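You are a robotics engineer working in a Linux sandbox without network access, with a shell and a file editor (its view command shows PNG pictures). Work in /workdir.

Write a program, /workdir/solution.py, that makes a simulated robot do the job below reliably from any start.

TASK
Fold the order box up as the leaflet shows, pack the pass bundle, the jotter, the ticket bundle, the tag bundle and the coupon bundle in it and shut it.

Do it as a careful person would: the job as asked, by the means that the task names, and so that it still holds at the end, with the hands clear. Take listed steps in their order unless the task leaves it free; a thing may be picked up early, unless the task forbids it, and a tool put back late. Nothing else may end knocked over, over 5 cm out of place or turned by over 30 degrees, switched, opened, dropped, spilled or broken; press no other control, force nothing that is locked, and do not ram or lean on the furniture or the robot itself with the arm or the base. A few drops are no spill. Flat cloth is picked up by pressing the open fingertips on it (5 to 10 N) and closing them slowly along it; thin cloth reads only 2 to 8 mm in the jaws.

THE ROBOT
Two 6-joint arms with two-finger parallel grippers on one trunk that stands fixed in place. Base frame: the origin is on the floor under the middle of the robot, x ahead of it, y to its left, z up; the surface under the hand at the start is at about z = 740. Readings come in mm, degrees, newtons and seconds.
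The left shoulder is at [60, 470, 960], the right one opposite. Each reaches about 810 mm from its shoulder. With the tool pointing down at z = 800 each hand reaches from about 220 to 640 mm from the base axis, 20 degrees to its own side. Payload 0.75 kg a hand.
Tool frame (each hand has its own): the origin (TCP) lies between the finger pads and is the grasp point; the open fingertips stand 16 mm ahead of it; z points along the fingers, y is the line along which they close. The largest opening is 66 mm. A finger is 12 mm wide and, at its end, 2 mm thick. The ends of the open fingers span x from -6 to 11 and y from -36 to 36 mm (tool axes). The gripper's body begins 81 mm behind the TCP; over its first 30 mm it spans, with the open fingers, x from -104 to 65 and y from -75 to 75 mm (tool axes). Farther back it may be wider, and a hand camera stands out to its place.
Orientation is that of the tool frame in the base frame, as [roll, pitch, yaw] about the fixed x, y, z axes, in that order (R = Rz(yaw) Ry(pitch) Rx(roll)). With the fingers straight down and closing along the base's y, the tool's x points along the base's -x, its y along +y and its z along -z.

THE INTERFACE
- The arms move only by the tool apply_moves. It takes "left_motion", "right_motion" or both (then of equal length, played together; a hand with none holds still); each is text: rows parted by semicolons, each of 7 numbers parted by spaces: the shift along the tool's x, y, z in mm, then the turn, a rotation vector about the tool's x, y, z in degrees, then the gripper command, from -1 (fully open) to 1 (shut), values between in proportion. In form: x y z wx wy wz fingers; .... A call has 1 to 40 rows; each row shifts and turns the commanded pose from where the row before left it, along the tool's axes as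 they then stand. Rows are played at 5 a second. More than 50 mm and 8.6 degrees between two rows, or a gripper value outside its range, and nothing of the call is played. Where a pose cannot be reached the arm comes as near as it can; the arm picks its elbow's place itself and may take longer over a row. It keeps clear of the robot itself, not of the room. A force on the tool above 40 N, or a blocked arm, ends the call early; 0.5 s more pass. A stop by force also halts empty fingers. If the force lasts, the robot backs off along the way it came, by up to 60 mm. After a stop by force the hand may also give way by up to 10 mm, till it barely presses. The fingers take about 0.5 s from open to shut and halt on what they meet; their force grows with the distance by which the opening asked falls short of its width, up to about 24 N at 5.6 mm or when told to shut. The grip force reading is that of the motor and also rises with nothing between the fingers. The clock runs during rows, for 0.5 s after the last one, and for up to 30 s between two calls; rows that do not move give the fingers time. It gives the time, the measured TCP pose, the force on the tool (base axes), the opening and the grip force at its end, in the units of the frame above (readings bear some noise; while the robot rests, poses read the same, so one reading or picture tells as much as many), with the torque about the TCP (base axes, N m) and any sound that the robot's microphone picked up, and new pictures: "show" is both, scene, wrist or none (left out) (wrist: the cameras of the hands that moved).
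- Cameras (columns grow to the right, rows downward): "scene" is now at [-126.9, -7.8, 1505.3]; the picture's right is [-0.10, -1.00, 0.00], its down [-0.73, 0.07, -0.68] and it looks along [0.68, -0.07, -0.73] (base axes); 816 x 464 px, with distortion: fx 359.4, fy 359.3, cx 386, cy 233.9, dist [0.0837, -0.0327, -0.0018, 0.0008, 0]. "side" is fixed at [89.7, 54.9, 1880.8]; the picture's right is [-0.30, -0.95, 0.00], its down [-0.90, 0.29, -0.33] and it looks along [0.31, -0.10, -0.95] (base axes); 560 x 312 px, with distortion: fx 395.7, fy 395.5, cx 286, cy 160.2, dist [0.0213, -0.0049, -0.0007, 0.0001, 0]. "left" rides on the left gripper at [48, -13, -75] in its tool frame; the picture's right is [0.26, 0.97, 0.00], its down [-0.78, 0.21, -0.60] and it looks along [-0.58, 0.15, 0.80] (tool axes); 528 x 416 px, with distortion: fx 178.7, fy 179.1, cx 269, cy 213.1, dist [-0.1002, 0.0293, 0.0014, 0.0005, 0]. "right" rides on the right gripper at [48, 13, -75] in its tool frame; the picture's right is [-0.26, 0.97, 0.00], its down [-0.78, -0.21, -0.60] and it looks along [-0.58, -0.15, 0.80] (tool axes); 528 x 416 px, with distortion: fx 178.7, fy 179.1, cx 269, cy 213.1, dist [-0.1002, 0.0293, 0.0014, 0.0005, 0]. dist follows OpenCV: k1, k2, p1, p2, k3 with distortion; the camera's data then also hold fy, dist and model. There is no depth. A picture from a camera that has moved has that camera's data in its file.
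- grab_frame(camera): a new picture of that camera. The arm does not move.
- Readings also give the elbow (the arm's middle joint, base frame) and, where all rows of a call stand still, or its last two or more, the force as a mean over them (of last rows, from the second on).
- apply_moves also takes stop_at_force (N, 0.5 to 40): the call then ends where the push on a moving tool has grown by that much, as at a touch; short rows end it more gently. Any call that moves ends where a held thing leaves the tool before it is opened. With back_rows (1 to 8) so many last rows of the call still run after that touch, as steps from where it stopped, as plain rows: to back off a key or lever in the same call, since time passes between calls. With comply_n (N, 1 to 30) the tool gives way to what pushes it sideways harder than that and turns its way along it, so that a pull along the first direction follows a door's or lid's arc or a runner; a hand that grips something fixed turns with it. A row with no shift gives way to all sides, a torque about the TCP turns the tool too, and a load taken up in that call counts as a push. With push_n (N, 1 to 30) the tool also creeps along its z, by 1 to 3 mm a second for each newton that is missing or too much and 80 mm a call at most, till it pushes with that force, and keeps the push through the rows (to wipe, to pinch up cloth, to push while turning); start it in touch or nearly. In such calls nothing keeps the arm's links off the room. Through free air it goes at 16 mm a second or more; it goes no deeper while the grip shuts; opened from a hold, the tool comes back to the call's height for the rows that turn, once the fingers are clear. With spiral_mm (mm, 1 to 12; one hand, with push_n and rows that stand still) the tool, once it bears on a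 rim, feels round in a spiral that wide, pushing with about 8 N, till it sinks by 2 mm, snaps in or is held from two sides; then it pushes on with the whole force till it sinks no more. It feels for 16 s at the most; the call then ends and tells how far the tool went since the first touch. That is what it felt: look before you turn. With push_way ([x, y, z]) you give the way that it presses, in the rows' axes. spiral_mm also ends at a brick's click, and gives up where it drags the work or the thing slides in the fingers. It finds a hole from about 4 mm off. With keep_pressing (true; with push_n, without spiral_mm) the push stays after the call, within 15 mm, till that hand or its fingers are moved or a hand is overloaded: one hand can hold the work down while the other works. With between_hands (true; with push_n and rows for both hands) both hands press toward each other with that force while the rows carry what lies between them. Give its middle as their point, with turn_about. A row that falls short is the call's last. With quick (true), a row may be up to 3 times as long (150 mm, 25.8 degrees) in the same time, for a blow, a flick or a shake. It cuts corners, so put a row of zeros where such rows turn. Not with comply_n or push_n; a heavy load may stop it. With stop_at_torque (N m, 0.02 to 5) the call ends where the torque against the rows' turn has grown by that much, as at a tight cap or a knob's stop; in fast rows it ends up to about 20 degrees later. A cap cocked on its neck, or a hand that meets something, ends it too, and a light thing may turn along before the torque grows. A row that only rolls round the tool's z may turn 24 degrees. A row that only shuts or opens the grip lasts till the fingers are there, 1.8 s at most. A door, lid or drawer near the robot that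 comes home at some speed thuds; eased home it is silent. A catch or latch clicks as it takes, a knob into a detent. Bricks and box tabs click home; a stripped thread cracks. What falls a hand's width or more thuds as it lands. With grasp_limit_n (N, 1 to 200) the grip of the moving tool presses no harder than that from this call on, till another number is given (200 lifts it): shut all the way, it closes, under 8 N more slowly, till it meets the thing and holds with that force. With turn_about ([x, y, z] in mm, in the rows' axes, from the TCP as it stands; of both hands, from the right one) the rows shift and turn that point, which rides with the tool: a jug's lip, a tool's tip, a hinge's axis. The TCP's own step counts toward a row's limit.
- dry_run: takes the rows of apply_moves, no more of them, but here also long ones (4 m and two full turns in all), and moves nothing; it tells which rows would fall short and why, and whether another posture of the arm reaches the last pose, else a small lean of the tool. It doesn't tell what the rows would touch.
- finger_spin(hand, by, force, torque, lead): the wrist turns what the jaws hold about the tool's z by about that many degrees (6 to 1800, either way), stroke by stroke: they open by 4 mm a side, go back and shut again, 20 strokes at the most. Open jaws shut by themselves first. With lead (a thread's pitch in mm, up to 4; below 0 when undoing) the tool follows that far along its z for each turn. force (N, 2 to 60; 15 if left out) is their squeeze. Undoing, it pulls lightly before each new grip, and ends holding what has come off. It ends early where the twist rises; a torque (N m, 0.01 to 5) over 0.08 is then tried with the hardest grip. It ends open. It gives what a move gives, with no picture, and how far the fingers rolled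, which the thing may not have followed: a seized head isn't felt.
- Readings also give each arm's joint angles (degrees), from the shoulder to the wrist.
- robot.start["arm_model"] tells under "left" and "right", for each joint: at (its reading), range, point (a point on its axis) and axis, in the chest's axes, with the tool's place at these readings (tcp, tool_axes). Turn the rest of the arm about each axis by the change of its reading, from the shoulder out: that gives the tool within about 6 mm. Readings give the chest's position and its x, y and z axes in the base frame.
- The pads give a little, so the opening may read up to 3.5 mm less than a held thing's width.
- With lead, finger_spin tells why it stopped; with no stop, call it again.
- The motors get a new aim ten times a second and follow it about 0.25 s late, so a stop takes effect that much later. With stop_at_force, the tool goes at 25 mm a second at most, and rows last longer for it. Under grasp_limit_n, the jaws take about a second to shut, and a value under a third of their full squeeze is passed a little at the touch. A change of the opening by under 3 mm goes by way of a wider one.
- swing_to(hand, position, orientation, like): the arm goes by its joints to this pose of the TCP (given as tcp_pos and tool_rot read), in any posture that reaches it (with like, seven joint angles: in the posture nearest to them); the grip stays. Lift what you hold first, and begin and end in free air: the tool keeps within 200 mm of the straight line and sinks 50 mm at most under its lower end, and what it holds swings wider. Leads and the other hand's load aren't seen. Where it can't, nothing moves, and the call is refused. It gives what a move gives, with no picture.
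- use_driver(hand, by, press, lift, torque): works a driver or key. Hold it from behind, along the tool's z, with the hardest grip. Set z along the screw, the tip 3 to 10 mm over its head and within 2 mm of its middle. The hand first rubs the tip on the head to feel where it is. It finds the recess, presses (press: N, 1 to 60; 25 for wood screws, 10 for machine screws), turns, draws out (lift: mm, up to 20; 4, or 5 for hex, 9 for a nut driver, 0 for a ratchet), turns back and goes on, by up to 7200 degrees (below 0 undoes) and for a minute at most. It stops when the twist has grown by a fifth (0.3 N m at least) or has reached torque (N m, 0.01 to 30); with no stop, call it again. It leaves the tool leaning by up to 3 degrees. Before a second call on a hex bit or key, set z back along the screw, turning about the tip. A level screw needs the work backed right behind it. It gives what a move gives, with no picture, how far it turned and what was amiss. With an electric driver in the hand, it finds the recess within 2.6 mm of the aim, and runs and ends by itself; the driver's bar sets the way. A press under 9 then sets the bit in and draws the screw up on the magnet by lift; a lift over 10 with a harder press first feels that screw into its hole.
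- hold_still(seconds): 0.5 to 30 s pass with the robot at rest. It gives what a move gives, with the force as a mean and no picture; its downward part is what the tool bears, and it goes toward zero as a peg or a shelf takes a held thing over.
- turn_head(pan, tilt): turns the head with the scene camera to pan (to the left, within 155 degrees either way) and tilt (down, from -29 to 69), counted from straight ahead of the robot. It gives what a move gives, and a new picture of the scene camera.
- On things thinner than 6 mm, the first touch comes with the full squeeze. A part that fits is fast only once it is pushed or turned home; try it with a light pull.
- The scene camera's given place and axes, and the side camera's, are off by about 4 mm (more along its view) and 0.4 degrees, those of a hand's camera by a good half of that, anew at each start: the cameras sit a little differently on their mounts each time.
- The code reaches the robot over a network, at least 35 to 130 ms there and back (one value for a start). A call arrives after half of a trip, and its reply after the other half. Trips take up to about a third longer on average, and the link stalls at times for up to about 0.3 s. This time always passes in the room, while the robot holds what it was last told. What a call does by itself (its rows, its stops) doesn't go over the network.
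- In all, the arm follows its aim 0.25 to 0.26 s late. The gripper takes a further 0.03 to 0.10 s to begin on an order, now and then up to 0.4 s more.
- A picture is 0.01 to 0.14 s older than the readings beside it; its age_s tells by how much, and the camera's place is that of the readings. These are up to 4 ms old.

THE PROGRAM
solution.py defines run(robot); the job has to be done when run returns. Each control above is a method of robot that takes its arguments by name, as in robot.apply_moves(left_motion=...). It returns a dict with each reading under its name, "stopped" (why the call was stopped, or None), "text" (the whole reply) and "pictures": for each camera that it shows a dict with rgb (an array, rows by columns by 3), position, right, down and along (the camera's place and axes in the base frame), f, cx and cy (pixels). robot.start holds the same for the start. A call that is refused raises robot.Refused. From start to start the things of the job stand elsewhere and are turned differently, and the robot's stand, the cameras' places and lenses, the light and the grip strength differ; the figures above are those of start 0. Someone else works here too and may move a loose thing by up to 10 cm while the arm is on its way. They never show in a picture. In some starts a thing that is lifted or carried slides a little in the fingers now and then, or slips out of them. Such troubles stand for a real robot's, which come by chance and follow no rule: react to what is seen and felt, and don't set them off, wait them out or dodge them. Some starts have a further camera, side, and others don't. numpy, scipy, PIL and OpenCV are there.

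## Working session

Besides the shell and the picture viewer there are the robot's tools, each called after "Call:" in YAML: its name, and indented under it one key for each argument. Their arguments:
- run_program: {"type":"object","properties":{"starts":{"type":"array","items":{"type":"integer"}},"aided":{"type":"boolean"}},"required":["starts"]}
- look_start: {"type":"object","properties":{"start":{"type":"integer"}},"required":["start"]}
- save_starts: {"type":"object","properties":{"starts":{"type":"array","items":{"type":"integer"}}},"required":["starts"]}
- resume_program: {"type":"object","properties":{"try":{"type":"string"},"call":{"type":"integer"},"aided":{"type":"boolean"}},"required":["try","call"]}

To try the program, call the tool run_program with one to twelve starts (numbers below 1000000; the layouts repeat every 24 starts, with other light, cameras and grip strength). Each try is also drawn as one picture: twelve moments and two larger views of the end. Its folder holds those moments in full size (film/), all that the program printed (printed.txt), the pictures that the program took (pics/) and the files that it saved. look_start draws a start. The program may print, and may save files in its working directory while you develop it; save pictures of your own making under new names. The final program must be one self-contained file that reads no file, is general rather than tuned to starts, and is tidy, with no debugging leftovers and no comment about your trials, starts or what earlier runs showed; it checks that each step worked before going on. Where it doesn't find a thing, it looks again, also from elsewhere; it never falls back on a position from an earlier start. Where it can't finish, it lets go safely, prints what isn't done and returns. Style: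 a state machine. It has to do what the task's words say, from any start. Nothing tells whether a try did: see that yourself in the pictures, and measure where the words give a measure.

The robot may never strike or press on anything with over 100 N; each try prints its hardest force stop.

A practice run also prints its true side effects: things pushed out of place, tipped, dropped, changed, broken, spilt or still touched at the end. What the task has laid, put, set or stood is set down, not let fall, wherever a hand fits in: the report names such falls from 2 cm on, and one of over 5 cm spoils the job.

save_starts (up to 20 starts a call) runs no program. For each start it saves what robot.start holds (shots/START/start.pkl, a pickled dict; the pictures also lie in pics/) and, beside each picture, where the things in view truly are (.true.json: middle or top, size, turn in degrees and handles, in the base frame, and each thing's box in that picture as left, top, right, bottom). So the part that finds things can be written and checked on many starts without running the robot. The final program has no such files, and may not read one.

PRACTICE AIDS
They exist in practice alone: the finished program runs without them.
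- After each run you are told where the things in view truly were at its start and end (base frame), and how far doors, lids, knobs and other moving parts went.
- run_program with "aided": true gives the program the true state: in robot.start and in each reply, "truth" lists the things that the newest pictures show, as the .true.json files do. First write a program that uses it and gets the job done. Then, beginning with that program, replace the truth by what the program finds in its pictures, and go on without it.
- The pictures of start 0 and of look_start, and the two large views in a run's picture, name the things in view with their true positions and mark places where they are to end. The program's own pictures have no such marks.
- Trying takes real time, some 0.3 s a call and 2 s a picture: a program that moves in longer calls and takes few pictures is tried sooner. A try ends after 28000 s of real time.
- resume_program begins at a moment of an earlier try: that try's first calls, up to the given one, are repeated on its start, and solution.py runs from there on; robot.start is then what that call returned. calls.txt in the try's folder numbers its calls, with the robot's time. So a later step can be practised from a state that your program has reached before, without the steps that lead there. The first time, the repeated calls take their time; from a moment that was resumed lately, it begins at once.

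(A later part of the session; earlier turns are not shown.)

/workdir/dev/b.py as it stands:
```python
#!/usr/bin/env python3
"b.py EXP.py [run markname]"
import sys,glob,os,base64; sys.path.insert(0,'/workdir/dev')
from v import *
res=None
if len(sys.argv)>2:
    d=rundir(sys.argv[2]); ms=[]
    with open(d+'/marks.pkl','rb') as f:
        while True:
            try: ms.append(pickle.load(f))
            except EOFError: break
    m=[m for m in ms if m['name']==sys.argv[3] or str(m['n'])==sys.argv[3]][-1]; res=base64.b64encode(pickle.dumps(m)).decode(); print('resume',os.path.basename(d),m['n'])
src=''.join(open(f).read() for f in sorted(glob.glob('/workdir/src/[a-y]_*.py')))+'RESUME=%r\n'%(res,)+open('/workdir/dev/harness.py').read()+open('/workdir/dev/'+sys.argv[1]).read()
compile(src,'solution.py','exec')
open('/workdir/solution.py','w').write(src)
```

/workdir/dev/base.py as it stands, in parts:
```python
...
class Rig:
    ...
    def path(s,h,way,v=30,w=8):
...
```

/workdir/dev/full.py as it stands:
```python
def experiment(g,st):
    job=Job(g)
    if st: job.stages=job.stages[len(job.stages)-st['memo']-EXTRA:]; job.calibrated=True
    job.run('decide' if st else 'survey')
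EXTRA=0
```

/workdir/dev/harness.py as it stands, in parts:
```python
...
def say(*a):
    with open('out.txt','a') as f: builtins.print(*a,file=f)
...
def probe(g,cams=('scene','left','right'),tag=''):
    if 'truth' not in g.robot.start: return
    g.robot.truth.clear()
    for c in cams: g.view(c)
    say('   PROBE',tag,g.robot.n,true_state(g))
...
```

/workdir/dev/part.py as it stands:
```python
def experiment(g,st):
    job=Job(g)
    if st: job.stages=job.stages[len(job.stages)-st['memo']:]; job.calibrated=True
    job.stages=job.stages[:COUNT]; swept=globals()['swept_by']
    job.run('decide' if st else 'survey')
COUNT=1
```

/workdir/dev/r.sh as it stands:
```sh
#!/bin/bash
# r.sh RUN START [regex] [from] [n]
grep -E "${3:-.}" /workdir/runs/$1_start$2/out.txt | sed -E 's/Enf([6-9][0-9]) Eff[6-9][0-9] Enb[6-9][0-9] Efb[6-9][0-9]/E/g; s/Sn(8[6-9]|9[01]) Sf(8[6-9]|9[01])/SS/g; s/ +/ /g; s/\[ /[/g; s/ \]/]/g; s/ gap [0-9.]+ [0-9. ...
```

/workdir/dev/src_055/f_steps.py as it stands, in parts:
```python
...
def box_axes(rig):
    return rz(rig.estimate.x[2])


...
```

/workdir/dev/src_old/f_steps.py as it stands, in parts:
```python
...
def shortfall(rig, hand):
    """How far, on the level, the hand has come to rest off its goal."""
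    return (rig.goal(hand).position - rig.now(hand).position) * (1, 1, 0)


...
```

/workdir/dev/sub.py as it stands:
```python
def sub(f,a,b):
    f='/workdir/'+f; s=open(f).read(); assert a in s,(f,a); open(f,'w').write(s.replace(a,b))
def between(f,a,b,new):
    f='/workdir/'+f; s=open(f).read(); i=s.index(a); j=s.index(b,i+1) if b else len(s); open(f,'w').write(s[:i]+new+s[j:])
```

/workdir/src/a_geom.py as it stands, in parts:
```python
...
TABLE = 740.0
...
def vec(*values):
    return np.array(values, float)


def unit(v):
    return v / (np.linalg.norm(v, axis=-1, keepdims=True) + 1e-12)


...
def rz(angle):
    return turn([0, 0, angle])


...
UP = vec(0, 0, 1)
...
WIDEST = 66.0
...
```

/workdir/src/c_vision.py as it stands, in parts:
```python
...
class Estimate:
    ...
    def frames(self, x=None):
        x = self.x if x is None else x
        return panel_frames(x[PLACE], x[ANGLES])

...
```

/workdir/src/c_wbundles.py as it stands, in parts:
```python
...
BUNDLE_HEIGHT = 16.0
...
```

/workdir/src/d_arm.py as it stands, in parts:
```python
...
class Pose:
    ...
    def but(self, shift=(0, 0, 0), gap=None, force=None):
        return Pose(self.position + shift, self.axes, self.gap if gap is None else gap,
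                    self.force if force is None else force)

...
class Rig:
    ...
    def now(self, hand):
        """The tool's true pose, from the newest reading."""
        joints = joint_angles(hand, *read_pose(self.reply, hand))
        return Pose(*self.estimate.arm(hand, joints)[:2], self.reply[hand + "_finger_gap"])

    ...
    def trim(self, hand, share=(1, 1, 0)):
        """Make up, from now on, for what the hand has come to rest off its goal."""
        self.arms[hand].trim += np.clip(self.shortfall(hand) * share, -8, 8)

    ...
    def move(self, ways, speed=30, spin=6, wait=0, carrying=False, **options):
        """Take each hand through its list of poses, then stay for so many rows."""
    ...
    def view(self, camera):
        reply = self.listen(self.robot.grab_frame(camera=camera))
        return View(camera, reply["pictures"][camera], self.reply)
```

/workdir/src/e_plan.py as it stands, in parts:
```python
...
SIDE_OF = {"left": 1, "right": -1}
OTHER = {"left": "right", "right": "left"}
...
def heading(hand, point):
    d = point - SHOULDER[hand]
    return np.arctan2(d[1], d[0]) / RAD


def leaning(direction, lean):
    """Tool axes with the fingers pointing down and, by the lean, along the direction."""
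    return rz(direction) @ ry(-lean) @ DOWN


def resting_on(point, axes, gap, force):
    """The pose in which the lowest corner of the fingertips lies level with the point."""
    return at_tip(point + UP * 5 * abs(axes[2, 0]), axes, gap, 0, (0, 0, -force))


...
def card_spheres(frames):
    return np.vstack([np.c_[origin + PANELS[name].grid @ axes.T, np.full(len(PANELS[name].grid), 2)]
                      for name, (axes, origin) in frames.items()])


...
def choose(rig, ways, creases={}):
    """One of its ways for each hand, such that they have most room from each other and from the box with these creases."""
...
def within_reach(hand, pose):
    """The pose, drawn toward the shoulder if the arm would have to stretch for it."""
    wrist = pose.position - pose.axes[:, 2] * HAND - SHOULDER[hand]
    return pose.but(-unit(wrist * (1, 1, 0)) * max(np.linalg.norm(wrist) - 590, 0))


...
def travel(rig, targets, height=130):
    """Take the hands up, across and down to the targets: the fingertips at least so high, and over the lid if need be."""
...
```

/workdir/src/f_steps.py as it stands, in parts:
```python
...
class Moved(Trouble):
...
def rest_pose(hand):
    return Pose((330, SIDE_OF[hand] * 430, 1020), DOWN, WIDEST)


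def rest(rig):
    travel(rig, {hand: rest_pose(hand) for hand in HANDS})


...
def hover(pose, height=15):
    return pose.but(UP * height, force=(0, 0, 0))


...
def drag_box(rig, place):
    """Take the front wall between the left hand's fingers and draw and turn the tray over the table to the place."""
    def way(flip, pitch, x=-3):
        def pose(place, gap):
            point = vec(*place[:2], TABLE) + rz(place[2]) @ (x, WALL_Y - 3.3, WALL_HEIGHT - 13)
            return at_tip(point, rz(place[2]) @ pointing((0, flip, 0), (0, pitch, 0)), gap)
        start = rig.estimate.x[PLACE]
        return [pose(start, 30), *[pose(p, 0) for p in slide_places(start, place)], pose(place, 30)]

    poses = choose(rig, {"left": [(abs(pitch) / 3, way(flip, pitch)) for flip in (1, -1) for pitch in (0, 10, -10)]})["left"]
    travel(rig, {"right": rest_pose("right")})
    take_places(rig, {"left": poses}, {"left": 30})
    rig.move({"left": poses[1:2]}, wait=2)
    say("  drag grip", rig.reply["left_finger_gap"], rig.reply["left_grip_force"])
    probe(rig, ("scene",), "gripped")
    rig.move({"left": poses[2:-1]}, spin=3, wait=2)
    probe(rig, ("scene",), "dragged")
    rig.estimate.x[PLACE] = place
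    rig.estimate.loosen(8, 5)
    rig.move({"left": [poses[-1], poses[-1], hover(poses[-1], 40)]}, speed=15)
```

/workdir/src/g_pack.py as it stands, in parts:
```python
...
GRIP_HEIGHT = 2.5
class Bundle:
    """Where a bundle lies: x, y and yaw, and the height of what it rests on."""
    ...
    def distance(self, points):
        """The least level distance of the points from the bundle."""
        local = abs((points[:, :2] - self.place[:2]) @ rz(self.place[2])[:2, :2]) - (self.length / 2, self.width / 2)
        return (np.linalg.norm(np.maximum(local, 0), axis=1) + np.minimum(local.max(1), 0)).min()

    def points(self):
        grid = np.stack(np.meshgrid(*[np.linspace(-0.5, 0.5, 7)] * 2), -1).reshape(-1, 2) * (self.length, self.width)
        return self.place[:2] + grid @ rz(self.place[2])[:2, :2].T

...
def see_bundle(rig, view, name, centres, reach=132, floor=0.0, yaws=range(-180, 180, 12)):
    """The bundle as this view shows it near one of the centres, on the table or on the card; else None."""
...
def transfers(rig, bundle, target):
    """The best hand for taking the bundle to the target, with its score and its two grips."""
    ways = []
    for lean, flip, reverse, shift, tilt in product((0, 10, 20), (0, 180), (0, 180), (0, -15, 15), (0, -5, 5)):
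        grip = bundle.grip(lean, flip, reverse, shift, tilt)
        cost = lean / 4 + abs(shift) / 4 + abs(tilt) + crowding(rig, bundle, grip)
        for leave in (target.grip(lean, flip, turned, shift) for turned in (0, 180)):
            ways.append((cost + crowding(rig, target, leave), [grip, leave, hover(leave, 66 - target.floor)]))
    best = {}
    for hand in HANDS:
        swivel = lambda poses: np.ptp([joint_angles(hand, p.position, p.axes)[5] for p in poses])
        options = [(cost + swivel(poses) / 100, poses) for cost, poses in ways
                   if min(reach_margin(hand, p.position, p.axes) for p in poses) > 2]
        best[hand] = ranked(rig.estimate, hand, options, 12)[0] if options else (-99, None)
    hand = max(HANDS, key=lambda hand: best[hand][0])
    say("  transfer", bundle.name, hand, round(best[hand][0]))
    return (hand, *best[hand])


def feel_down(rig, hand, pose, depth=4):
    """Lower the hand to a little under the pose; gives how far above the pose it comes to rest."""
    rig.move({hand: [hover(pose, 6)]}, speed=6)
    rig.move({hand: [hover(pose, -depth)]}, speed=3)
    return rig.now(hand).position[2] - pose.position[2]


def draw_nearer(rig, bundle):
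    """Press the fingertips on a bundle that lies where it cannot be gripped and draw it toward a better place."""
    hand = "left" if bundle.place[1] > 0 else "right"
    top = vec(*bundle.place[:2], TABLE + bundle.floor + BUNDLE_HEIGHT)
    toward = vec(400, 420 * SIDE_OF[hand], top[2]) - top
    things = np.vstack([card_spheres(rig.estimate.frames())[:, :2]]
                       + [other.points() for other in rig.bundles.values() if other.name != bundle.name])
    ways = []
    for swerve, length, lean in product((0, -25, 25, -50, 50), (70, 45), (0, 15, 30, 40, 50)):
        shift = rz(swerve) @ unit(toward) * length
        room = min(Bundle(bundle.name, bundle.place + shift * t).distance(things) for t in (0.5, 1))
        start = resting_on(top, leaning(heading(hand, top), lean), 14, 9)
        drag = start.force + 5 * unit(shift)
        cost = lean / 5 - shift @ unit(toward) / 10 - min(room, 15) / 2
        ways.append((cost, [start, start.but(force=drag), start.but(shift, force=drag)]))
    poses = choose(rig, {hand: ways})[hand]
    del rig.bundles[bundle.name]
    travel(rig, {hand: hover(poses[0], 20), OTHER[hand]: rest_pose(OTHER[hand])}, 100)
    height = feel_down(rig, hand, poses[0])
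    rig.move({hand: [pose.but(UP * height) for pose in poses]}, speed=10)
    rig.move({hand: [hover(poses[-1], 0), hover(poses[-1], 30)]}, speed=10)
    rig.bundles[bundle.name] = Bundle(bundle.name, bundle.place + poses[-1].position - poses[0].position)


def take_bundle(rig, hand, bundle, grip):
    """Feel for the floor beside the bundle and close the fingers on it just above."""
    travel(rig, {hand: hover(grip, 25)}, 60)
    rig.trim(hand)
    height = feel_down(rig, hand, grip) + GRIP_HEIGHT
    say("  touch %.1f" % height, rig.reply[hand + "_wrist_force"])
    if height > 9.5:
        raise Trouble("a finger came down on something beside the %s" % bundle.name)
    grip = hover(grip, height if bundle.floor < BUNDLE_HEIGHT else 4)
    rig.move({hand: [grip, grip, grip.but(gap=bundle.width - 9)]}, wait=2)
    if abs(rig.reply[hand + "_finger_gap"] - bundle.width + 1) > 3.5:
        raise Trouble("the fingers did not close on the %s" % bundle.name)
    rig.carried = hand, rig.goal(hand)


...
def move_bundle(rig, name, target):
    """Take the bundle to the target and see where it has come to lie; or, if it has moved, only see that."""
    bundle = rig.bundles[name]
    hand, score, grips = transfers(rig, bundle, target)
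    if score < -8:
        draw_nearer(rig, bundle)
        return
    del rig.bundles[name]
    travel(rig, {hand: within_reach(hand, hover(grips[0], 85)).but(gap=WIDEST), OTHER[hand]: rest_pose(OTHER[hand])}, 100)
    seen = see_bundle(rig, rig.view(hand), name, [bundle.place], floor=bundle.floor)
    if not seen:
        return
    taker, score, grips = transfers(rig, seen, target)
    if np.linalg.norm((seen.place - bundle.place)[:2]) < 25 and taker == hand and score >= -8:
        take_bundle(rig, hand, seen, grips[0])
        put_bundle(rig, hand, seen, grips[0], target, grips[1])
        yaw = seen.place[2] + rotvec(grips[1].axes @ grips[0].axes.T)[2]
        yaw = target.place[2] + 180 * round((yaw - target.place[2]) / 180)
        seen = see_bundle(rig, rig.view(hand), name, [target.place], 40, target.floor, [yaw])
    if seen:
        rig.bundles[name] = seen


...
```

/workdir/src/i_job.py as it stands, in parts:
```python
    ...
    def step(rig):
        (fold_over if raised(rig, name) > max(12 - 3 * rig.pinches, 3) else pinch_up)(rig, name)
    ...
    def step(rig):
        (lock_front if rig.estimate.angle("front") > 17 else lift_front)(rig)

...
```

```bash
cd /workdir && dev/r.sh 072 55 'MARK|squeez|heard|pressed|drag|home|clicks' 7 40 | cut -c1-170; for s in 48 49 50 51 52 53 54 56 57; do dev/r.sh 072 $s 'drag grip' | tr '\n' ' '; echo; done
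```

```text
== MARK turn in ear 4 call 269 t 514.1 (397 8 2.4) Sn89 Sf93 E 
== MARK crease the front wall's top call 292 t 557.1 (398 8 2.3) T10 I70 Sn89 Sf93 E 
 squeezed 8.2 33.0 [0.3 2.3 -4.1] 0
 squeezed 8.2 32.8 [3.6 5.5 -0.7] 0
319 t613 r tip [-71.5 80.9 54.2] err [1.1 -1. -2.5] 0.3 F [5.5 8.7 32.] gap 0.0 25.5 ['heard: click, click']
 pressed [1.9, 4.0, 30.0] [-0.4 2.7 3.8]
 clicks 2
== MARK lock the front wall call 333 t 636.6 (396 4 2.4) F90 T90 I90 SS E 
== MARK crease the near wing call 377 t 706.6 (414 30 0.5) F90 T90 I90 SS Wn97 E 
== MARK crease the far wing call 400 t 753.5 (411 30 -0.7) F90 T90 I90 SS Wn97 Wf102 E 
== MARK crease the lid's flap call 423 t 799.5 (412 27 -0.8) F90 T90 I90 P55 SS Wn97 Wf102 E 
== MARK raise the back wall call 448 t 870.6 (412 26 -0.8) F90 T90 I90 B37 L10 P55 SS Wn97 Wf102 E 
 drag grip 8.6 32.6
== MARK pack the pass bundle call 475 t 921.5 (355 2 83.5) F90 T90 I90 B37 L10 P55 SS Wn97 Wf102 E 
== MARK pack the jotter call 491 t 943.7 (355 2 83.5) F90 T90 I90 B37 L10 P55 SS Wn97 Wf102 E 
== MARK pack the ticket bundle call 507 t 970.0 (355 2 83.5) F90 T90 I90 B37 L10 P55 SS Wn97 Wf102 E 
== MARK pack the tag bundle call 523 t 999.7 (355 2 83.5) F90 T90 I90 B37 L10 P55 SS Wn97 Wf102 E 
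== MARK pack the coupon bundle call 539 t 1024.6 (355 2 83.5) F90 T90 I90 B37 L10 P55 SS Wn97 Wf102 E 
 drag grip 8.4 33.2
 home [4.3 -3.9 3.] [0.5, -1.1, 5.7]
== MARK shut the lid call 566 t 1090.4 (413 10 6.2) F90 T90 I90 B86 L92 P87 SS Wn97 Wf102 E 
 drag grip 8.8 24.7  drag grip 8.8 25.1 
 drag grip 8.5 32.8  drag grip 8.5 33.5 
 drag grip 8.7 30.1  drag grip 8.7 30.1 
 drag grip 8.4 32.0  drag grip 8.7 31.4 
 drag grip 8.6 24.6  drag grip 8.6 24.8 
 drag grip 8.4 33.2  drag grip 8.4 33.5 
 drag grip 8.6 27.6  drag grip 8.6 27.4 
 drag grip 8.5 33.4  drag grip 8.5 33.2 
 drag grip 8.6 28.1  drag grip 8.6 28.1 
```

```bash
cd /workdir && python3 - <<'E'
import sys; sys.path.insert(0,'dev')
from sub import *
f='src/g_pack.py'
between(f,'def feel_down','def take_bundle','''def feel_down(rig, hand, pose):
    """Lower the hand till it bears on something; gives how far above the pose it comes to rest."""
    rig.move({hand: [hover(pose, 8)]}, speed=6)
    rig.move({hand: [pose.but(-UP, force=(0, 0, -5))]}, speed=3)
    return rig.now(hand).position[2] - pose.position[2]


def draw_aside(rig, bundle, target):
    """Press the fingertips on a bundle that lies where it cannot be gripped and draw it to where it can."""
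    hand = "left" if bundle.place[1] > 0 else "right"
    top = vec(*bundle.place[:2], TABLE + bundle.floor + BUNDLE_HEIGHT)
    things = np.vstack([card_spheres(rig.estimate.frames())[:, :2]]
                       + [other.points() for other in rig.bundles.values() if other.name != bundle.name])

    def worth(shift):
        way = [Bundle(bundle.name, bundle.place + shift * t, bundle.floor) for t in (0.3, 0.6, 1)]
        room = min(step.distance(things) for step in way)
        remoteness = np.linalg.norm(way[-1].place[:2] - (400, 400 * SIDE_OF[hand]))
        return max(transfers(rig, way[-1], target)[1], -25) + 2 * min(room, 10) - remoteness / 8

    shift = max((rz(angle) @ vec(length, 0, 0) for angle in range(0, 360, 30) for length in (40, 75)), key=worth)
    starts = {lean: resting_on(top, leaning(heading(hand, top), lean), 14, 9) for lean in (0, 15, 30, 40, 50)}
    drag = vec(0, 0, -9) + 5 * unit(shift)
    poses = choose(rig, {hand: [(lean / 5, [start, start.but(force=drag), start.but(shift, force=drag)])
                                for lean, start in starts.items()]})[hand]
    say("  draw", bundle.name, shift)
    del rig.bundles[bundle.name]
    travel(rig, {hand: hover(poses[0], 20), OTHER[hand]: rest_pose(OTHER[hand])}, 100)
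    height = feel_down(rig, hand, poses[0])
    rig.move({hand: [pose.but(UP * height) for pose in poses]}, speed=10)
    rig.move({hand: [hover(poses[-1], 0), hover(poses[-1], 30)]}, speed=10)


''')
sub(f,'height = feel_down(rig, hand, grip) + GRIP_HEIGHT','height = feel_down(rig, hand, hover(grip, -GRIP_HEIGHT))')
sub(f,'draw_nearer(rig, bundle)','draw_aside(rig, bundle, target)')
sub(f,'''    say("  transfer", bundle.name, hand, round(best[hand][0]))
''','')
sub(f,'''    if score < -8:
''','''    say("  transfer", bundle.name, hand, round(score))
    if score < -8:
''')
sub('src/f_steps.py','''    rig.move({"left": [poses[-1], poses[-1], hover(poses[-1], 40)]}, speed=15)''','''    rig.move({"left": [poses[-1], poses[-1], hover(poses[-1], 40)]}, speed=15)
    probe(rig, ("scene",), "left")''')
E
python3 dev/b.py full.py 072:55 333
```

```text
resume 072_start55 333
```

Call:
resume_program:
  try: "072_start55"
  call: 333
  aided: true

```text
start 55: the program ran to its end; ended at 1093 s after 255 calls; force stops 1, the hardest at 40 N; side effects: none; picture: runs/073_start55/film.png
truly, at the start (base frame, mm): order box middle [388.0, 69.0, 741.0], turned -161.0 degrees; pass bundle middle [326.0, 441.0, 748.0], turned -39.0 degrees; order box inside top [389.0, 67.0, 743.0], turned -161.0 degrees; jotter middle [283.0, 308.0, 748.0], turned 119.0 degrees; ticket bundle middle [255.0, -315.0, 748.0], turned -77.0 degrees; tag bundle middle [542.0, -436.0, 748.0], turned -45.0 degrees; coupon bundle middle [386.0, -413.0, 748.0], turned -86.0 degrees; order box right lid wing middle [357.0, -188.0, 741.0], turned to 0.0 degrees (shut 90.0, open 0.0); order box lid middle [462.0, -148.0, 741.0], turned to 0.0 degrees (shut 90.0, open 0.0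); order box right back ear middle [310.0, -81.0, 741.0], turned to 0.0 degrees (shut 90.0, open 0.0); order box back wall middle [426.0, -42.0, 741.0], turned to -0.0 degrees (shut 90.0, open 0.0); order box lid flap middle [497.0, -250.0, 741.0], turned to 0.0 degrees (shut 90.0, open 0.0); order box left lid wing middle [569.0, -115.0, 741.0], turned to 0.0 degrees (shut 90.0, open 0.0); order box front wall middle [350.0, 180.0, 741.0], turned to -0.0 degrees (shut 90.0, open 0.0); order box right side middle [273.0, 29.0, 741.0], turned to 0.0 degrees (shut 90.0, open 0.0); order box wall top middle [341.0, 207.0, 741.0], turned to -0.0 degrees (shut 90.0, open 0.0)
truly, at the end (base frame, mm): order box middle [410.0, 10.0, 741.0], turned -173.0 degrees; pass bundle middle [447.0, 33.0, 751.0], turned -83.0 degrees; order box inside top [410.0, 9.0, 743.0], turned -173.0 degrees; ticket bundle middle [365.0, 23.0, 751.0], turned -83.0 degrees; tag bundle middle [364.0, 28.0, 767.0], turned -83.0 degrees; coupon bundle middle [416.0, -50.0, 751.0], turned 8.0 degrees; order box wall top middle [399.0, 98.0, 793.0], turned to 79.4 degrees (shut 90.0, open 0.0); order box front wall middle [399.0, 102.0, 767.0], turned to 89.5 degrees (shut 90.0, open 0.0); order box right front ear middle [332.0, 90.0, 767.0], turned to 89.6 degrees (shut 90.0, open 0.0); order box right back ear middle [353.0, -86.0, 767.0], turned to 89.8 degrees (shut 90.0, open 0.0); order box inner wall middle [399.0, 95.0, 769.0], turned to 99.6 degrees (shut 90.0, open 0.0); order box lid flap middle [400.0, 90.0, 768.0], turned to 86.3 degrees (shut 90.0, open 0.0); order box left front ear middle [466.0, 107.0, 767.0], turned to 89.6 degrees (shut 90.0, open 0.0); order box back wall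 middle [422.0, -81.0, 767.0], turned to 87.6 degrees (shut 90.0, open 0.0)
truly, parts that move: order box right lid wing turns from 90 (shut) to 0 (open) degrees: 0 at the start, 0 to 163.5 on the way, 90.7 at the end; order box lid turns from 90 (shut) to 0 (open) degrees: 0 at the start, -1.3 to 93.5 on the way, 93.5 at the end; order box right back ear turns from 90 (shut) to 0 (open) degrees: 0 at the start, -37.1 to 137.1 on the way, 89.8 at the end; order box back wall turns from 90 (shut) to 0 (open) degrees: -0 at the start, -0.2 to 90.5 on the way, 87.6 at the end; order box lid flap turns from 90 (shut) to 0 (open) degrees: 0 at the start, 0 to 110.3 on the way, 86.3 at the end; order box left lid wing turns from 90 (shut) to 0 (open) degrees: 0 at the start, 0 to 171.1 on the way, 96.4 at the end; order box front wall turns from 90 (shut) to 0 (open) degrees: -0 at the start, -0.2 to 90.6 on the way, 89.5 at the end; order box right side turns from 90 (shut) to 0 (open) degrees: 0 at the start, 0 to 150.3 on the way, 89.4 at the end
```

```bash
cd /workdir && dev/r.sh 073 55 'MARK|PROBE|touch' 1 40 | sed -E 's/\([0-9. -]+\) F90 T90 I90[^|]*//' | cut -c1-140
```

```text
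 PROBE tipped 350 || (413 27 0) T92 I87 Sn90 Enf90 Enb79
 PROBE tipped 362 || (415 29 0) T92 I87 Sn90 Wn44 Enf90 Enb79
 PROBE peak 375 || (417 31 0) SS Wn162 Enb79 Efb83
== MARK crease the near wing call 381 t 707.8 || (417 31 0) F90 T92 I87 SS Wn96 E
 PROBE tipped 387 || (416 31 0) T92 I87 Sn90 Wf41 Enf90 Efb83
 PROBE peak 400 || (413 30 -1) SS Wn96 Wf166 Enb79 Efb83
== MARK crease the far wing call 406 t 754.4 || (413 31 -1) F90 T92 I87 SS Wn96 Wf166 E
 PROBE tipped 412 || (414 27 -1) F90 T92 I87 P45 Sn90 Wn96 Wf97 Enf90
 PROBE peak 425 || (415 28 -1) P102 SS Wn96 Wf97 Enb79 Efb83
== MARK crease the lid's flap call 431 t 799.9 || (415 28 -1) F90 T92 I87 P56 SS Wn96 Wf97 E
 PROBE lid lifted 438 || (415 28 -1) F90 T82 I97 B57 L8 SS Wn90 Enf90 Eff90
 PROBE lid pushed 451 || (415 28 -1) F90 T82 I97 B90 L17 P55 Wn91 Wf97 Enf90 Eff90
 PROBE back upright 453 || (415 28 -1) F90 T82 I97 B90 L18 E
== MARK raise the back wall call 459 t 871.2 || (415 28 -1) F90 T82 I97 B90 L6 P55 Sn89 Wn91 E
 PROBE gripped 465 || (415 30 -1) F90 T82 I98 SS E
 PROBE dragged 467 || (354 3 85) F90 T82 I99 SS E
 PROBE left 469 || (354 3 85) F90 T81 I98 SS E
 touch 0.1 [-0.1, 0.8, 16.5]
== MARK pack the pass bundle call 489 t 922.1 || (354 4 85) F90 T81 I98 B36 SS Wn91 Wf97 E
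 touch 0.7 [-4.0, 2.5, 20.3]
== MARK pack the jotter call 505 t 944.1 || (354 4 85) F90 T81 I98 B36 SS Wn91 Wf97 E
 touch 2.4 [-6.7, -0.6, 25.9]
== MARK pack the ticket bundle call 521 t 970.1 || (354 3 85) F90 T80 I98 B36 SS Wn91 Wf97 E
 touch 3.2 [-6.4, -0.5, 18.1]
== MARK pack the tag bundle call 537 t 999.6 || (354 3 85) F90 T80 I98 B36 L5 P55 SS Wn91 Wf97 E
 touch 2.8 [-4.5, 0.7, 21.5]
== MARK pack the coupon bundle call 553 t 1024.1 || (354 4 85) F90 T80 I98 B36 L5 P55 SS Wn91 Wf97 E
 PROBE gripped 559 || (353 4 85) F90 T81 I100 SS E
 PROBE dragged 561 || (409 13 7) F90 T80 I100 SS E
 PROBE left 563 || (409 13 7) F90 T80 I100 SS E
 PROBE lid over 574 || (410 12 7) F90 T79 I100 B90 L71 P55 Wn91 Wf97 Enf90 Eff90
 PROBE tucked 577 || (410 12 7) F90 T79 I100 B86 L76 P104 Wn91 Wf97 Enf90 Eff90
 PROBE entered 579 || (410 10 7) F90 T79 I100 B88 L82 P100 Wn91 Wf97 Enf90 Eff90
 PROBE home 582 || (410 10 7) F90 T79 I100 B89 L92 P88 Wn91 Enf90 Eff90
== MARK shut the lid call 587 t 1088.2 || (410 10 7) F90 T79 I100 B88 L94 P86 Sn89 Wn91 Enf90 Eff90 Enb90
```

```bash
cd /workdir && tail -2 runs/073_start55/calls.txt | cut -c1-150; python3 - <<'E'
import sys; sys.path.insert(0,'dev')
from sub import *
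f='src/f_steps.py'
sub(f,'''    rig.move({"left": [poses[-1], poses[-1], hover(poses[-1], 40)]}, speed=15)
    probe(rig, ("scene",), "left")''','''    top = hover(poses[-2], 17).but(rz(place[2]) @ vec(0, -1.5, 0))
    rig.move({"left": [poses[-1], poses[-1], hover(poses[-1], 30), *[hover(top, 13)] * 3]}, speed=15)
    rig.move({"left": [top, top.but(force=(0, 0, -22))]}, speed=5, wait=10)
    say("  reseat", rig.shortfall("left") @ box_axes(rig), rig.reply["left_wrist_force"])
    rig.move({"left": [top, hover(top, 25)]})
    probe(rig, ("scene",), "left")''')
sub(f,'''    """Take the front wall between the left hand's fingers and draw and turn the tray over the table to the place."""''',
'''    """Take the front wall between the left hand's fingers and draw and turn the tray over the table to the place.

    The grip can work the wall's tabs loose, so they are pressed home again afterwards.
    """''')
E
python3 dev/b.py full.py 073:55 553
```

```text
587 1088.4 s grab_frame
588 1093.0 s apply_moves
resume 073_start55 553
```

Call:
resume_program:
  try: "073_start55"
  call: 553
  aided: true

```text
start 55: the program ran to its end; ended at 1099 s after 37 calls; force stops 0; side effects: none; picture: runs/074_start55/film.png
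truly, at the start (base frame, mm): order box middle [388.0, 69.0, 741.0], turned -161.0 degrees; pass bundle middle [326.0, 441.0, 748.0], turned -39.0 degrees; order box inside top [389.0, 67.0, 743.0], turned -161.0 degrees; jotter middle [283.0, 308.0, 748.0], turned 119.0 degrees; ticket bundle middle [255.0, -315.0, 748.0], turned -77.0 degrees; tag bundle middle [542.0, -436.0, 748.0], turned -45.0 degrees; coupon bundle middle [386.0, -413.0, 748.0], turned -86.0 degrees; order box right lid wing middle [357.0, -188.0, 741.0], turned to 0.0 degrees (shut 90.0, open 0.0); order box lid middle [462.0, -148.0, 741.0], turned to 0.0 degrees (shut 90.0, open 0.0); order box right back ear middle [310.0, -81.0, 741.0], turned to 0.0 degrees (shut 90.0, open 0.0); order box back wall middle [426.0, -42.0, 741.0], turned to -0.0 degrees (shut 90.0, open 0.0); order box lid flap middle [497.0, -250.0, 741.0], turned to 0.0 degrees (shut 90.0, open 0.0); order box left lid wing middle [569.0, -115.0, 741.0], turned to 0.0 degrees (shut 90.0, open 0.0); order box front wall middle [350.0, 180.0, 741.0], turned to -0.0 degrees (shut 90.0, open 0.0); order box right side middle [273.0, 29.0, 741.0], turned to 0.0 degrees (shut 90.0, open 0.0); order box wall top middle [341.0, 207.0, 741.0], turned to -0.0 degrees (shut 90.0, open 0.0)
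truly, at the end (base frame, mm): order box middle [410.0, 13.0, 741.0], turned -173.0 degrees; pass bundle middle [447.0, 34.0, 751.0], turned -84.0 degrees; order box inside top [410.0, 11.0, 743.0], turned -173.0 degrees; jotter middle [449.0, 33.0, 767.0], turned 101.0 degrees; ticket bundle middle [365.0, 25.0, 751.0], turned -84.0 degrees; tag bundle middle [364.0, 31.0, 767.0], turned -83.0 degrees; coupon bundle middle [416.0, -47.0, 751.0], turned 7.0 degrees; order box wall top middle [400.0, 101.0, 793.0], turned to 84.4 degrees (shut 90.0, open 0.0); order box front wall middle [399.0, 104.0, 767.0], turned to 89.5 degrees (shut 90.0, open 0.0); order box inner wall middle [400.0, 97.0, 768.0], turned to 94.8 degrees (shut 90.0, open 0.0); order box lid flap middle [401.0, 92.0, 768.0], turned to 86.1 degrees (shut 90.0, open 0.0); order box right back ear middle [352.0, -83.0, 767.0], turned to 89.6 degrees (shut 90.0, open 0.0); order box back wall middle [421.0, -79.0, 767.0], turned to 87.6 degrees (shut 90.0, open 0.0)
truly, parts that move: order box right lid wing turns from 90 (shut) to 0 (open) degrees: 0 at the start, 0 to 163.5 on the way, 90.7 at the end; order box lid turns from 90 (shut) to 0 (open) degrees: 0 at the start, -1.3 to 93.6 on the way, 93.6 at the end; order box right back ear turns from 90 (shut) to 0 (open) degrees: 0 at the start, 0 to 90.1 on the way, 89.6 at the end; order box back wall turns from 90 (shut) to 0 (open) degrees: -0 at the start, -0.1 to 90.5 on the way, 87.6 at the end; order box lid flap turns from 90 (shut) to 0 (open) degrees: 0 at the start, 0 to 110.3 on the way, 86.1 at the end; order box left lid wing turns from 90 (shut) to 0 (open) degrees: 0 at the start, 0 to 171.1 on the way, 96.3 at the end; order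 box front wall turns from 90 (shut) to 0 (open) degrees: -0 at the start, -0 to 90.1 on the way, 89.5 at the end; order box right side turns from 90 (shut) to 0 (open) degrees: 0 at the start, 0 to 89.7 on the way, 89.5 at the end
```

```bash
cd /workdir && dev/r.sh 074 55 'PROBE|reseat' 1 40 | cut -c1-140; python3 dev/b.py part.py 072:55 38; sed -i 's/^COUNT=1/COUNT=1/' dev/part.py
```

```text
 PROBE gripped 559 || (353 4 85) F90 T80 I100 B36 L5 SS Enb84 Efb85
 PROBE dragged 561 || (409 13 7) F90 T80 I100 B36 P55 SS Enb84 Efb85
 reseat [-1.3 -2.9 -0.] [2.9, -2.0, 26.4]
 PROBE left 565 || (409 13 7) F90 T84 I95 B36 P55 SS Enb85 Efb85
 PROBE lid over 576 || (410 13 7) F90 T84 I95 B90 L70 P55 Sn89 Wn91 Wf97
 PROBE tucked 579 || (410 13 7) F90 T84 I95 B86 L76 P103 Sn89 Wn91 Wf97
 PROBE entered 581 || (410 13 7) F90 T84 I95 B88 L81 P101 Sn89 Wn91 Wf97
 PROBE home 584 || (410 13 7) F90 T84 I95 B88 L94 P86 Sn89 Wn91 Wf96
resume 072_start55 38
```

Call:
resume_program:
  try: "072_start55"
  call: 38
  aided: true

```text
start 55: the program ran to its end; ended at 172 s after 60 calls; force stops 0; side effects: none; picture: runs/075_start55/film.png
truly, at the start (base frame, mm): order box middle [388.0, 69.0, 741.0], turned -161.0 degrees; pass bundle middle [326.0, 441.0, 748.0], turned -39.0 degrees; order box inside top [389.0, 67.0, 743.0], turned -161.0 degrees; jotter middle [283.0, 308.0, 748.0], turned 119.0 degrees; ticket bundle middle [255.0, -315.0, 748.0], turned -77.0 degrees; tag bundle middle [542.0, -436.0, 748.0], turned -45.0 degrees; coupon bundle middle [386.0, -413.0, 748.0], turned -86.0 degrees; order box right lid wing middle [357.0, -188.0, 741.0], turned to 0.0 degrees (shut 90.0, open 0.0); order box lid middle [462.0, -148.0, 741.0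], turned to 0.0 degrees (shut 90.0, open 0.0); order box right back ear middle [310.0, -81.0, 741.0], turned to 0.0 degrees (shut 90.0, open 0.0); order box back wall middle [426.0, -42.0, 741.0], turned to -0.0 degrees (shut 90.0, open 0.0); order box lid flap middle [497.0, -250.0, 741.0], turned to 0.0 degrees (shut 90.0, open 0.0); order box left lid wing middle [569.0, -115.0, 741.0], turned to 0.0 degrees (shut 90.0, open 0.0); order box front wall middle [350.0, 180.0, 741.0], turned to -0.0 degrees (shut 90.0, open 0.0); order box right side middle [273.0, 29.0, 741.0], turned to 0.0 degrees (shut 90.0, open 0.0); order box wall top middle [341.0, 207.0, 741.0], turned to -0.0 degrees (shut 90.0, open 0.0)
truly, at the end (base frame, mm): order box middle [407.0, 34.0, 742.0], turned -174.0 degrees; pass bundle middle [326.0, 441.0, 748.0], turned -39.0 degrees; order box inside top [407.0, 32.0, 743.0], turned -174.0 degrees; jotter middle [292.0, 338.0, 748.0], turned 159.0 degrees; ticket bundle middle [355.0, -398.0, 748.0], turned -75.0 degrees; tag bundle middle [542.0, -436.0, 748.0], turned -45.0 degrees; coupon bundle middle [403.0, -414.0, 748.0], turned -75.0 degrees; order box lid flap middle [442.0, -301.0, 742.0], turned to 0.5 degrees (shut 90.0, open 0.0); order box right lid wing middle [320.0, -209.0, 742.0], turned to 0.5 degrees (shut 90.0, open 0.0); order box inner wall middle [389.0, 208.0, 742.0], turned to -0.0 degrees (shut 90.0, open 0.0); order box lid middle [431.0, -194.0, 742.0], turned to -0.0 degrees (shut 90.0, open 0.0); order box wall top middle [392.0, 180.0, 742.0], turned to 0.6 degrees (shut 90.0, open 0.0); order box right front ear middle [287.0, 137.0, 767.0], turned to -26.3 degrees (shut 90.0, open 0.0); order box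 front wall middle [395.0, 151.0, 742.0], turned to -0.0 degrees (shut 90.0, open 0.0); order box left lid wing middle [543.0, -186.0, 742.0], turned to 0.4 degrees (shut 90.0, open 0.0); order box right back ear middle [311.0, -90.0, 767.0], turned to -27.0 degrees (shut 90.0, open 0.0)
truly, parts that move: order box right lid wing turns from 90 (shut) to 0 (open) degrees: 0 at the start, 0 to 0.5 on the way, 0.5 at the end; order box lid turns from 90 (shut) to 0 (open) degrees: 0 at the start, -0.1 to 0 on the way, -0 at the end; order box right back ear turns from 90 (shut) to 0 (open) degrees: 0 at the start, -57.7 to 0.1 on the way, -27 at the end; order box back wall turns from 90 (shut) to 0 (open) degrees: -0 at the start, -0 to 0.2 on the way, 0 at the end; order box lid flap turns from 90 (shut) to 0 (open) degrees: 0 at the start, 0 to 0.5 on the way, 0.5 at the end; order box left lid wing turns from 90 (shut) to 0 (open) degrees: 0 at the start, 0 to 0.4 on the way, 0.4 at the end; order box front wall turns from 90 (shut) to 0 (open) degrees: -0 at the start, -0.1 to 0.4 on the way, -0 at the end; order box right side turns from 90 (shut) to 0 (open) degrees: 0 at the start, 0 to 156 on the way, 90.9 at the end
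```

```bash
cd /workdir && dev/r.sh 075 55 . 1 30 | cut -c1-140; python3 dev/l.py 75:55 52 66 | cut -c1-170
```

```text
 see pass bundle scene [328. 438. -42.] 0.68 rival 0.26 [0.68, 0.41] off [3.4 -1.1] -3 z0 tilt 0
 see jotter scene [281. 306. 116.] 0.69 rival 0.17 [0.69, 0.36] off [-0.8 2.7] -3 z0 tilt 0
 see ticket bundle scene [250. -314. -80.] 0.71 rival 0.15 [0.71, 0.14] off [-2.1 -4.6] -3 z0 tilt 0
 see tag bundle scene [537. -436. -46.] 0.79 rival 0.31 [0.79, 0.3] off [-3.5 -3.5] -1 z0 tilt 0
 see coupon bundle scene [381. -412. -88.] 0.72 rival 0.35 [0.72, 0.22] off [-1.3 -4.9] -2 z0 tilt 0
 park jotter [290. 340. -29.5] 3
 transfer jotter left 12
 see jotter left [281. 309. 110.] 0.66 rival 0.17 [0.66, 0.26] off [1.8 1.3] -9 z0 tilt 0
 touch 0.3 [-1.8, 1.8, 14.0]
 see jotter left [296.8 340.3 158.3] 0.73 rival 0.18 [0.73, 0.01] off [-2.1 -2.2] -1 z30 tilt 1
 slid -4.8
 down [-0.9 0.8 0.7]
 see jotter left [292. 335. 154.5] 0.68 rival 0.15 [0.68, 0.12] off [-1.1 2.8] -4 z0 tilt 0
 park ticket bundle [270. -390. 20.9] 12
 transfer ticket bundle right -11
 choose {'right': 11}
 draw ticket bundle [65. -37.5 0.]
 see ticket bundle scene [346. -398. -76.] 0.63 rival 0.10 [0.63, 0.13] off [-2.3 -8.7] -1 z0 tilt 0
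 choose 90 135
 confirm 0.99 [0. 0.2 0.1]
 fit [97.1] [510] (405 33 4.7) || (405 33 5) 
 choose {'right': 12}
 confirm 0.99 [0.1 0.1 0.]
 pinch ('side', -1) [0.9 -0.1 -0.2] tq 0.05
 pinched [1.9 0.1 -0.] 55.9 10.1
 tipped 50.2 7.7
 PROBE tipped 78 || (403 32 5) Sn41
 fit [97.5] [510] (406 34 4.7) Sn12 || (405 33 5) Sn16
 choose 88 60
 confirm 0.99 [0.5 0.2 0.]
52 t81 l tip [ -9.6 288.6   3.2] err [-0.6  1.   0.7] z [-0.  0. -1.] F [ 0.4 -1.5  5.5] gap 51.9 /42 32.7  
53 t82 l tip [ -9.8 288.7   2.7] err [-0.9  1.   0.1] z [ 0.  0. -1.] F [-0.2  0.3  0.5] gap 56.8 /57 0.0  
54 t85 l tip [ -9.7 288.5  97.2] err [-0.8  0.8 -0.3] z [-0.  0. -1.] F [ 0.4  0.1 -4.2] gap 65.9 /66 0.1  
55 ['left'] ([388.0, 69.0, 741.0], 19.0, 0) {}
56 t92 l tip [ 55.6 360.4 265. ] err [ 1.1 -1.1  1. ] z [ 0.  0. -1.] F [ 1.4 -0.6 -3.4] gap 65.9 /66 0.2  
56 t92 r tip [-252.2 -321.2   36.3] err [-0.4 -0.3  0.3] z [-0. -0. -1.] F [0.9 0.7 2.7] gap 14.2 /14 0.1  
57 t93 r tip [-252.5 -320.3   23.5] err [-0.7  0.7 -0.5] z [-0.  0. -1.] F [1.7 1.  2.7] gap 14.2 /14 0.1  
58 t94 r tip [-252.7 -320.6   16.7] err [-1.   0.3  1.7] z [ 0.  0. -1.] F [-1.9 -1.2 23.7] gap 14.2 /14 0.1  
59 t97 r tip [-200.  -379.8   17.7] err [ 1.8 -2.9  1.1] z [ 0.  0. -1.] F [-4.7  2.9 12.7] gap 13.7 /14 0.0  
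60 t98 r tip [-202.7 -376.5   45.9] err [-0.9  0.3 -0.1] z [ 0.  0. -1.] F [ 0.8 -0.7 -3.6] gap 14.2 /14 0.0  
61 t101 r tip [-213.9 -455.   261.8] err [ 1.   0.2 -2.2] z [ 0.  0. -1.] F [ 0.2 -0.6 -3.5] gap 65.5 /66 0.1  
62 ['scene'] ([388.0, 69.0, 741.0], 19.0, 0) {}
63 t107 l tip [ -2.8 120.5  18.8] err [-2.7  0.5 -0.1] z [ 0.1 -0.2 -1. ] F [ 0.1 -1.2  2.8] gap 0.0 /0 26.0  
63 t107 r tip [  -0.5 -199.4   18.8] err [-0.4  0.7 -0.1] z [ 0.2  0.1 -1. ] F [-0.3 -0.2  1.6] gap 0.0 /0 25.4  
64 ['scene'] ([388.0, 69.0, 741.0], 19.0, 0) {}
65 t108 l tip [  1.5 122.    4.2] err [1.6 1.9 0.3] z [ 0.1 -0.1 -1. ] F [-2.6  3.8 13.8] gap 0.0 /0 25.2  
65 t108 r tip [  -0.  -199.5    5.6] err [-0.   0.5  1.7] z [ 0.2  0.1 -1. ] F [ 2.2  1.  10.1] gap 0.0 /0 25.6  
66 t111 l tip [51.2 73.3  3.9] err [ 2.2 -0.3  0.1] z [ 0.1 -0.2 -1. ] F [-6.2  7.5 10.8] gap 0.0 /0 25.3  
66 t111 r tip [ -50.4 -235.3    5.7] err [ 0.9 -5.2  1.8] z [ 0.2  0.1 -1. ] F [ 7.6  2.9 10.4] gap 0.0 /0 25.6  
```

```bash
cd /workdir && python3 - <<'E'
import sys; sys.path.insert(0,'dev')
from sub import *
f='src/f_steps.py'
sub(f,'''    top = hover(poses[-2], 17).but(rz(place[2]) @ vec(0, -1.5, 0))
''','''    top = hover(poses[-2], 17).but(rz(place[2]) @ vec(0, -2.5, 0) - rig.shortfall("left") * (1, 1, 0))
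''')
sub(f,'''    rig.move({"left": [top, top.but(force=(0, 0, -22))]}''','''    rig.trim("left")
    rig.move({"left": [top, top.but(force=(0, 0, -22))]}''')
f='src/g_pack.py'
sub(f,'''def feel_down(''','''def look_closely(rig, hand, bundle, pose):
    """Go over the pose and see the bundle from there; its old place no longer counts."""
    del rig.bundles[bundle.name]
    travel(rig, {hand: within_reach(hand, hover(pose, 85)).but(gap=WIDEST), OTHER[hand]: rest_pose(OTHER[hand])}, 100)
    return see_bundle(rig, rig.view(hand), bundle.name, [bundle.place], floor=bundle.floor)


def feel_down(''')
between(f,'''    del rig.bundles[bundle.name]
    travel(rig, {hand: hover(poses[0], 20)''','''    height = feel_down(rig, hand, poses[0])''','''    seen = look_closely(rig, hand, bundle, poses[0])
    if not seen:
        return
    if np.linalg.norm((seen.place - bundle.place)[:2]) > 15:
        rig.bundles[bundle.name] = seen
        return
    poses = [pose.but((seen.place - bundle.place) * (1, 1, 0)) for pose in poses]
    travel(rig, {hand: hover(poses[0], 20)}, 60)
''')
between(f,'''    del rig.bundles[name]
    travel(rig, {hand: within_reach(hand, hover(grips[0], 85))''','''    if not seen:
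        return
    taker''','''    seen = look_closely(rig, hand, bundle, grips[0])
''')
E
sed -n '/^def draw_aside/,/^def take_bundle/p;/^def move_bundle/,/^def swept_by/p' src/g_pack.py; python3 dev/b.py full.py 072:55 38
```

```text
def draw_aside(rig, bundle, target):
    """Press the fingertips on a bundle that lies where it cannot be gripped and draw it to where it can."""
    hand = "left" if bundle.place[1] > 0 else "right"
    top = vec(*bundle.place[:2], TABLE + bundle.floor + BUNDLE_HEIGHT)
    things = np.vstack([card_spheres(rig.estimate.frames())[:, :2]]
                       + [other.points() for other in rig.bundles.values() if other.name != bundle.name])

    def worth(shift):
        way = [Bundle(bundle.name, bundle.place + shift * t, bundle.floor) for t in (0.3, 0.6, 1)]
        room = min(step.distance(things) for step in way)
        remoteness = np.linalg.norm(way[-1].place[:2] - (400, 400 * SIDE_OF[hand]))
        return max(transfers(rig, way[-1], target)[1], -25) + 2 * min(room, 10) - remoteness / 8

    shift = max((rz(angle) @ vec(length, 0, 0) for angle in range(0, 360, 30) for length in (40, 75)), key=worth)
    starts = {lean: resting_on(top, leaning(heading(hand, top), lean), 14, 9) for lean in (0, 15, 30, 40, 50)}
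    drag = vec(0, 0, -9) + 5 * unit(shift)
    poses = choose(rig, {hand: [(lean / 5, [start, start.but(force=drag), start.but(shift, force=drag)])
                                for lean, start in starts.items()]})[hand]
    say("  draw", bundle.name, shift)
    seen = look_closely(rig, hand, bundle, poses[0])
    if not seen:
        return
    if np.linalg.norm((seen.place - bundle.place)[:2]) > 15:
        rig.bundles[bundle.name] = seen
        return
    poses = [pose.but((seen.place - bundle.place) * (1, 1, 0)) for pose in poses]
    travel(rig, {hand: hover(poses[0], 20)}, 60)
    height = feel_down(rig, hand, poses[0])
    rig.move({hand: [pose.but(UP * height) for pose in poses]}, speed=10)
    rig.move({hand: [hover(poses[-1], 0), hover(poses[-1], 30)]}, speed=10)


def take_bundle(rig, hand, bundle, grip):
def move_bundle(rig, name, target):
    """Take the bundle to the target and see where it has come to lie; or, if it has moved, only see that."""
    bundle = rig.bundles[name]
    hand, score, grips = transfers(rig, bundle, target)
    say("  transfer", bundle.name, hand, round(score))
    if score < -8:
        draw_aside(rig, bundle, target)
        return
    seen = look_closely(rig, hand, bundle, grips[0])
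    if not seen:
        return
    taker, score, grips = transfers(rig, seen, target)
    if np.linalg.norm((seen.place - bundle.place)[:2]) < 25 and taker == hand and score >= -8:
        take_bundle(rig, hand, seen, grips[0])
        put_bundle(rig, hand, seen, grips[0], target, grips[1])
        yaw = seen.place[2] + rotvec(grips[1].axes @ grips[0].axes.T)[2]
        yaw = target.place[2] + 180 * round((yaw - target.place[2]) / 180)
        seen = see_bundle(rig, rig.view(hand), name, [target.place], 40, target.floor, [yaw])
    if seen:
        rig.bundles[name] = seen


def swept_by(rig, places):
resume 072_start55 38
```

Call:
resume_program:
  try: "072_start55"
  call: 38
  aided: true

```text
start 55: the program ran to its end; ended at 1011 s after 553 calls; force stops 2, the hardest at 46 N; side effects: none; picture: runs/076_start55/film.png
truly, at the start (base frame, mm): order box middle [388.0, 69.0, 741.0], turned -161.0 degrees; pass bundle middle [326.0, 441.0, 748.0], turned -39.0 degrees; order box inside top [389.0, 67.0, 743.0], turned -161.0 degrees; jotter middle [283.0, 308.0, 748.0], turned 119.0 degrees; ticket bundle middle [255.0, -315.0, 748.0], turned -77.0 degrees; tag bundle middle [542.0, -436.0, 748.0], turned -45.0 degrees; coupon bundle middle [386.0, -413.0, 748.0], turned -86.0 degrees; order box right lid wing middle [357.0, -188.0, 741.0], turned to 0.0 degrees (shut 90.0, open 0.0); order box lid middle [462.0, -148.0, 741.0], turned to 0.0 degrees (shut 90.0, open 0.0); order box right back ear middle [310.0, -81.0, 741.0], turned to 0.0 degrees (shut 90.0, open 0.0); order box back wall middle [426.0, -42.0, 741.0], turned to -0.0 degrees (shut 90.0, open 0.0); order box lid flap middle [497.0, -250.0, 741.0], turned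 to 0.0 degrees (shut 90.0, open 0.0); order box left lid wing middle [569.0, -115.0, 741.0], turned to 0.0 degrees (shut 90.0, open 0.0); order box front wall middle [350.0, 180.0, 741.0], turned to -0.0 degrees (shut 90.0, open 0.0); order box right side middle [273.0, 29.0, 741.0], turned to 0.0 degrees (shut 90.0, open 0.0); order box wall top middle [341.0, 207.0, 741.0], turned to -0.0 degrees (shut 90.0, open 0.0)
truly, at the end (base frame, mm): order box middle [339.0, 1.0, 741.0], turned -95.0 degrees; pass bundle middle [326.0, 441.0, 748.0], turned -39.0 degrees; order box inside top [341.0, 1.0, 743.0], turned -95.0 degrees; jotter middle [288.0, 339.0, 748.0], turned 157.0 degrees; ticket bundle middle [311.0, -490.0, 748.0], turned -48.0 degrees; tag bundle middle [542.0, -436.0, 748.0], turned -45.0 degrees; coupon bundle middle [409.0, -431.0, 748.0], turned 8.0 degrees; order box right lid wing middle [510.0, -105.0, 852.0], turned to 90.7 degrees (shut 90.0, open 0.0); order box right side middle [331.0, -96.0, 767.0], turned to 88.3 degrees (shut 90.0, open 0.0); order box left side middle [347.0, 98.0, 767.0], turned to 87.3 degrees (shut 90.0, open 0.0); order box left lid wing middle [525.0, 75.0, 852.0], turned to 99.1 degrees (shut 90.0, open 0.0); order box left front ear middle [254.0, 77.0, 768.0], turned to 85.2 degrees (shut 90.0, open 0.0); order box right back ear middle [424.0, -75.0, 768.0], turned to 83.9 degrees (shut 90.0, open 0.0)
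truly, parts that move: order box right lid wing turns from 90 (shut) to 0 (open) degrees: 0 at the start, 0 to 164.4 on the way, 90.7 at the end; order box lid turns from 90 (shut) to 0 (open) degrees: 0 at the start, -1.2 to 27.7 on the way, 10.2 at the end; order box right back ear turns from 90 (shut) to 0 (open) degrees: 0 at the start, -48.5 to 136.5 on the way, 83.9 at the end; order box back wall turns from 90 (shut) to 0 (open) degrees: -0 at the start, -0.3 to 90.5 on the way, 90.5 at the end; order box lid flap turns from 90 (shut) to 0 (open) degrees: 0 at the start, 0 to 108.5 on the way, 56.5 at the end; order box left lid wing turns from 90 (shut) to 0 (open) degrees: 0 at the start, 0 to 168.3 on the way, 99.1 at the end; order box front wall turns from 90 (shut) to 0 (open) degrees: -0 at the start, -0.2 to 90.6 on the way, 52 at the end; order box right side turns from 90 (shut) to 0 (open) degrees: 0 at the start, 0 to 153.6 on the way, 88.3 at the end
Not done: pack the pass bundle; pack the jotter; pack the ticket bundle; pack the tag bundle; pack the coupon bundle; shut the lid | last trouble: the box is not to be seen as it should be
```

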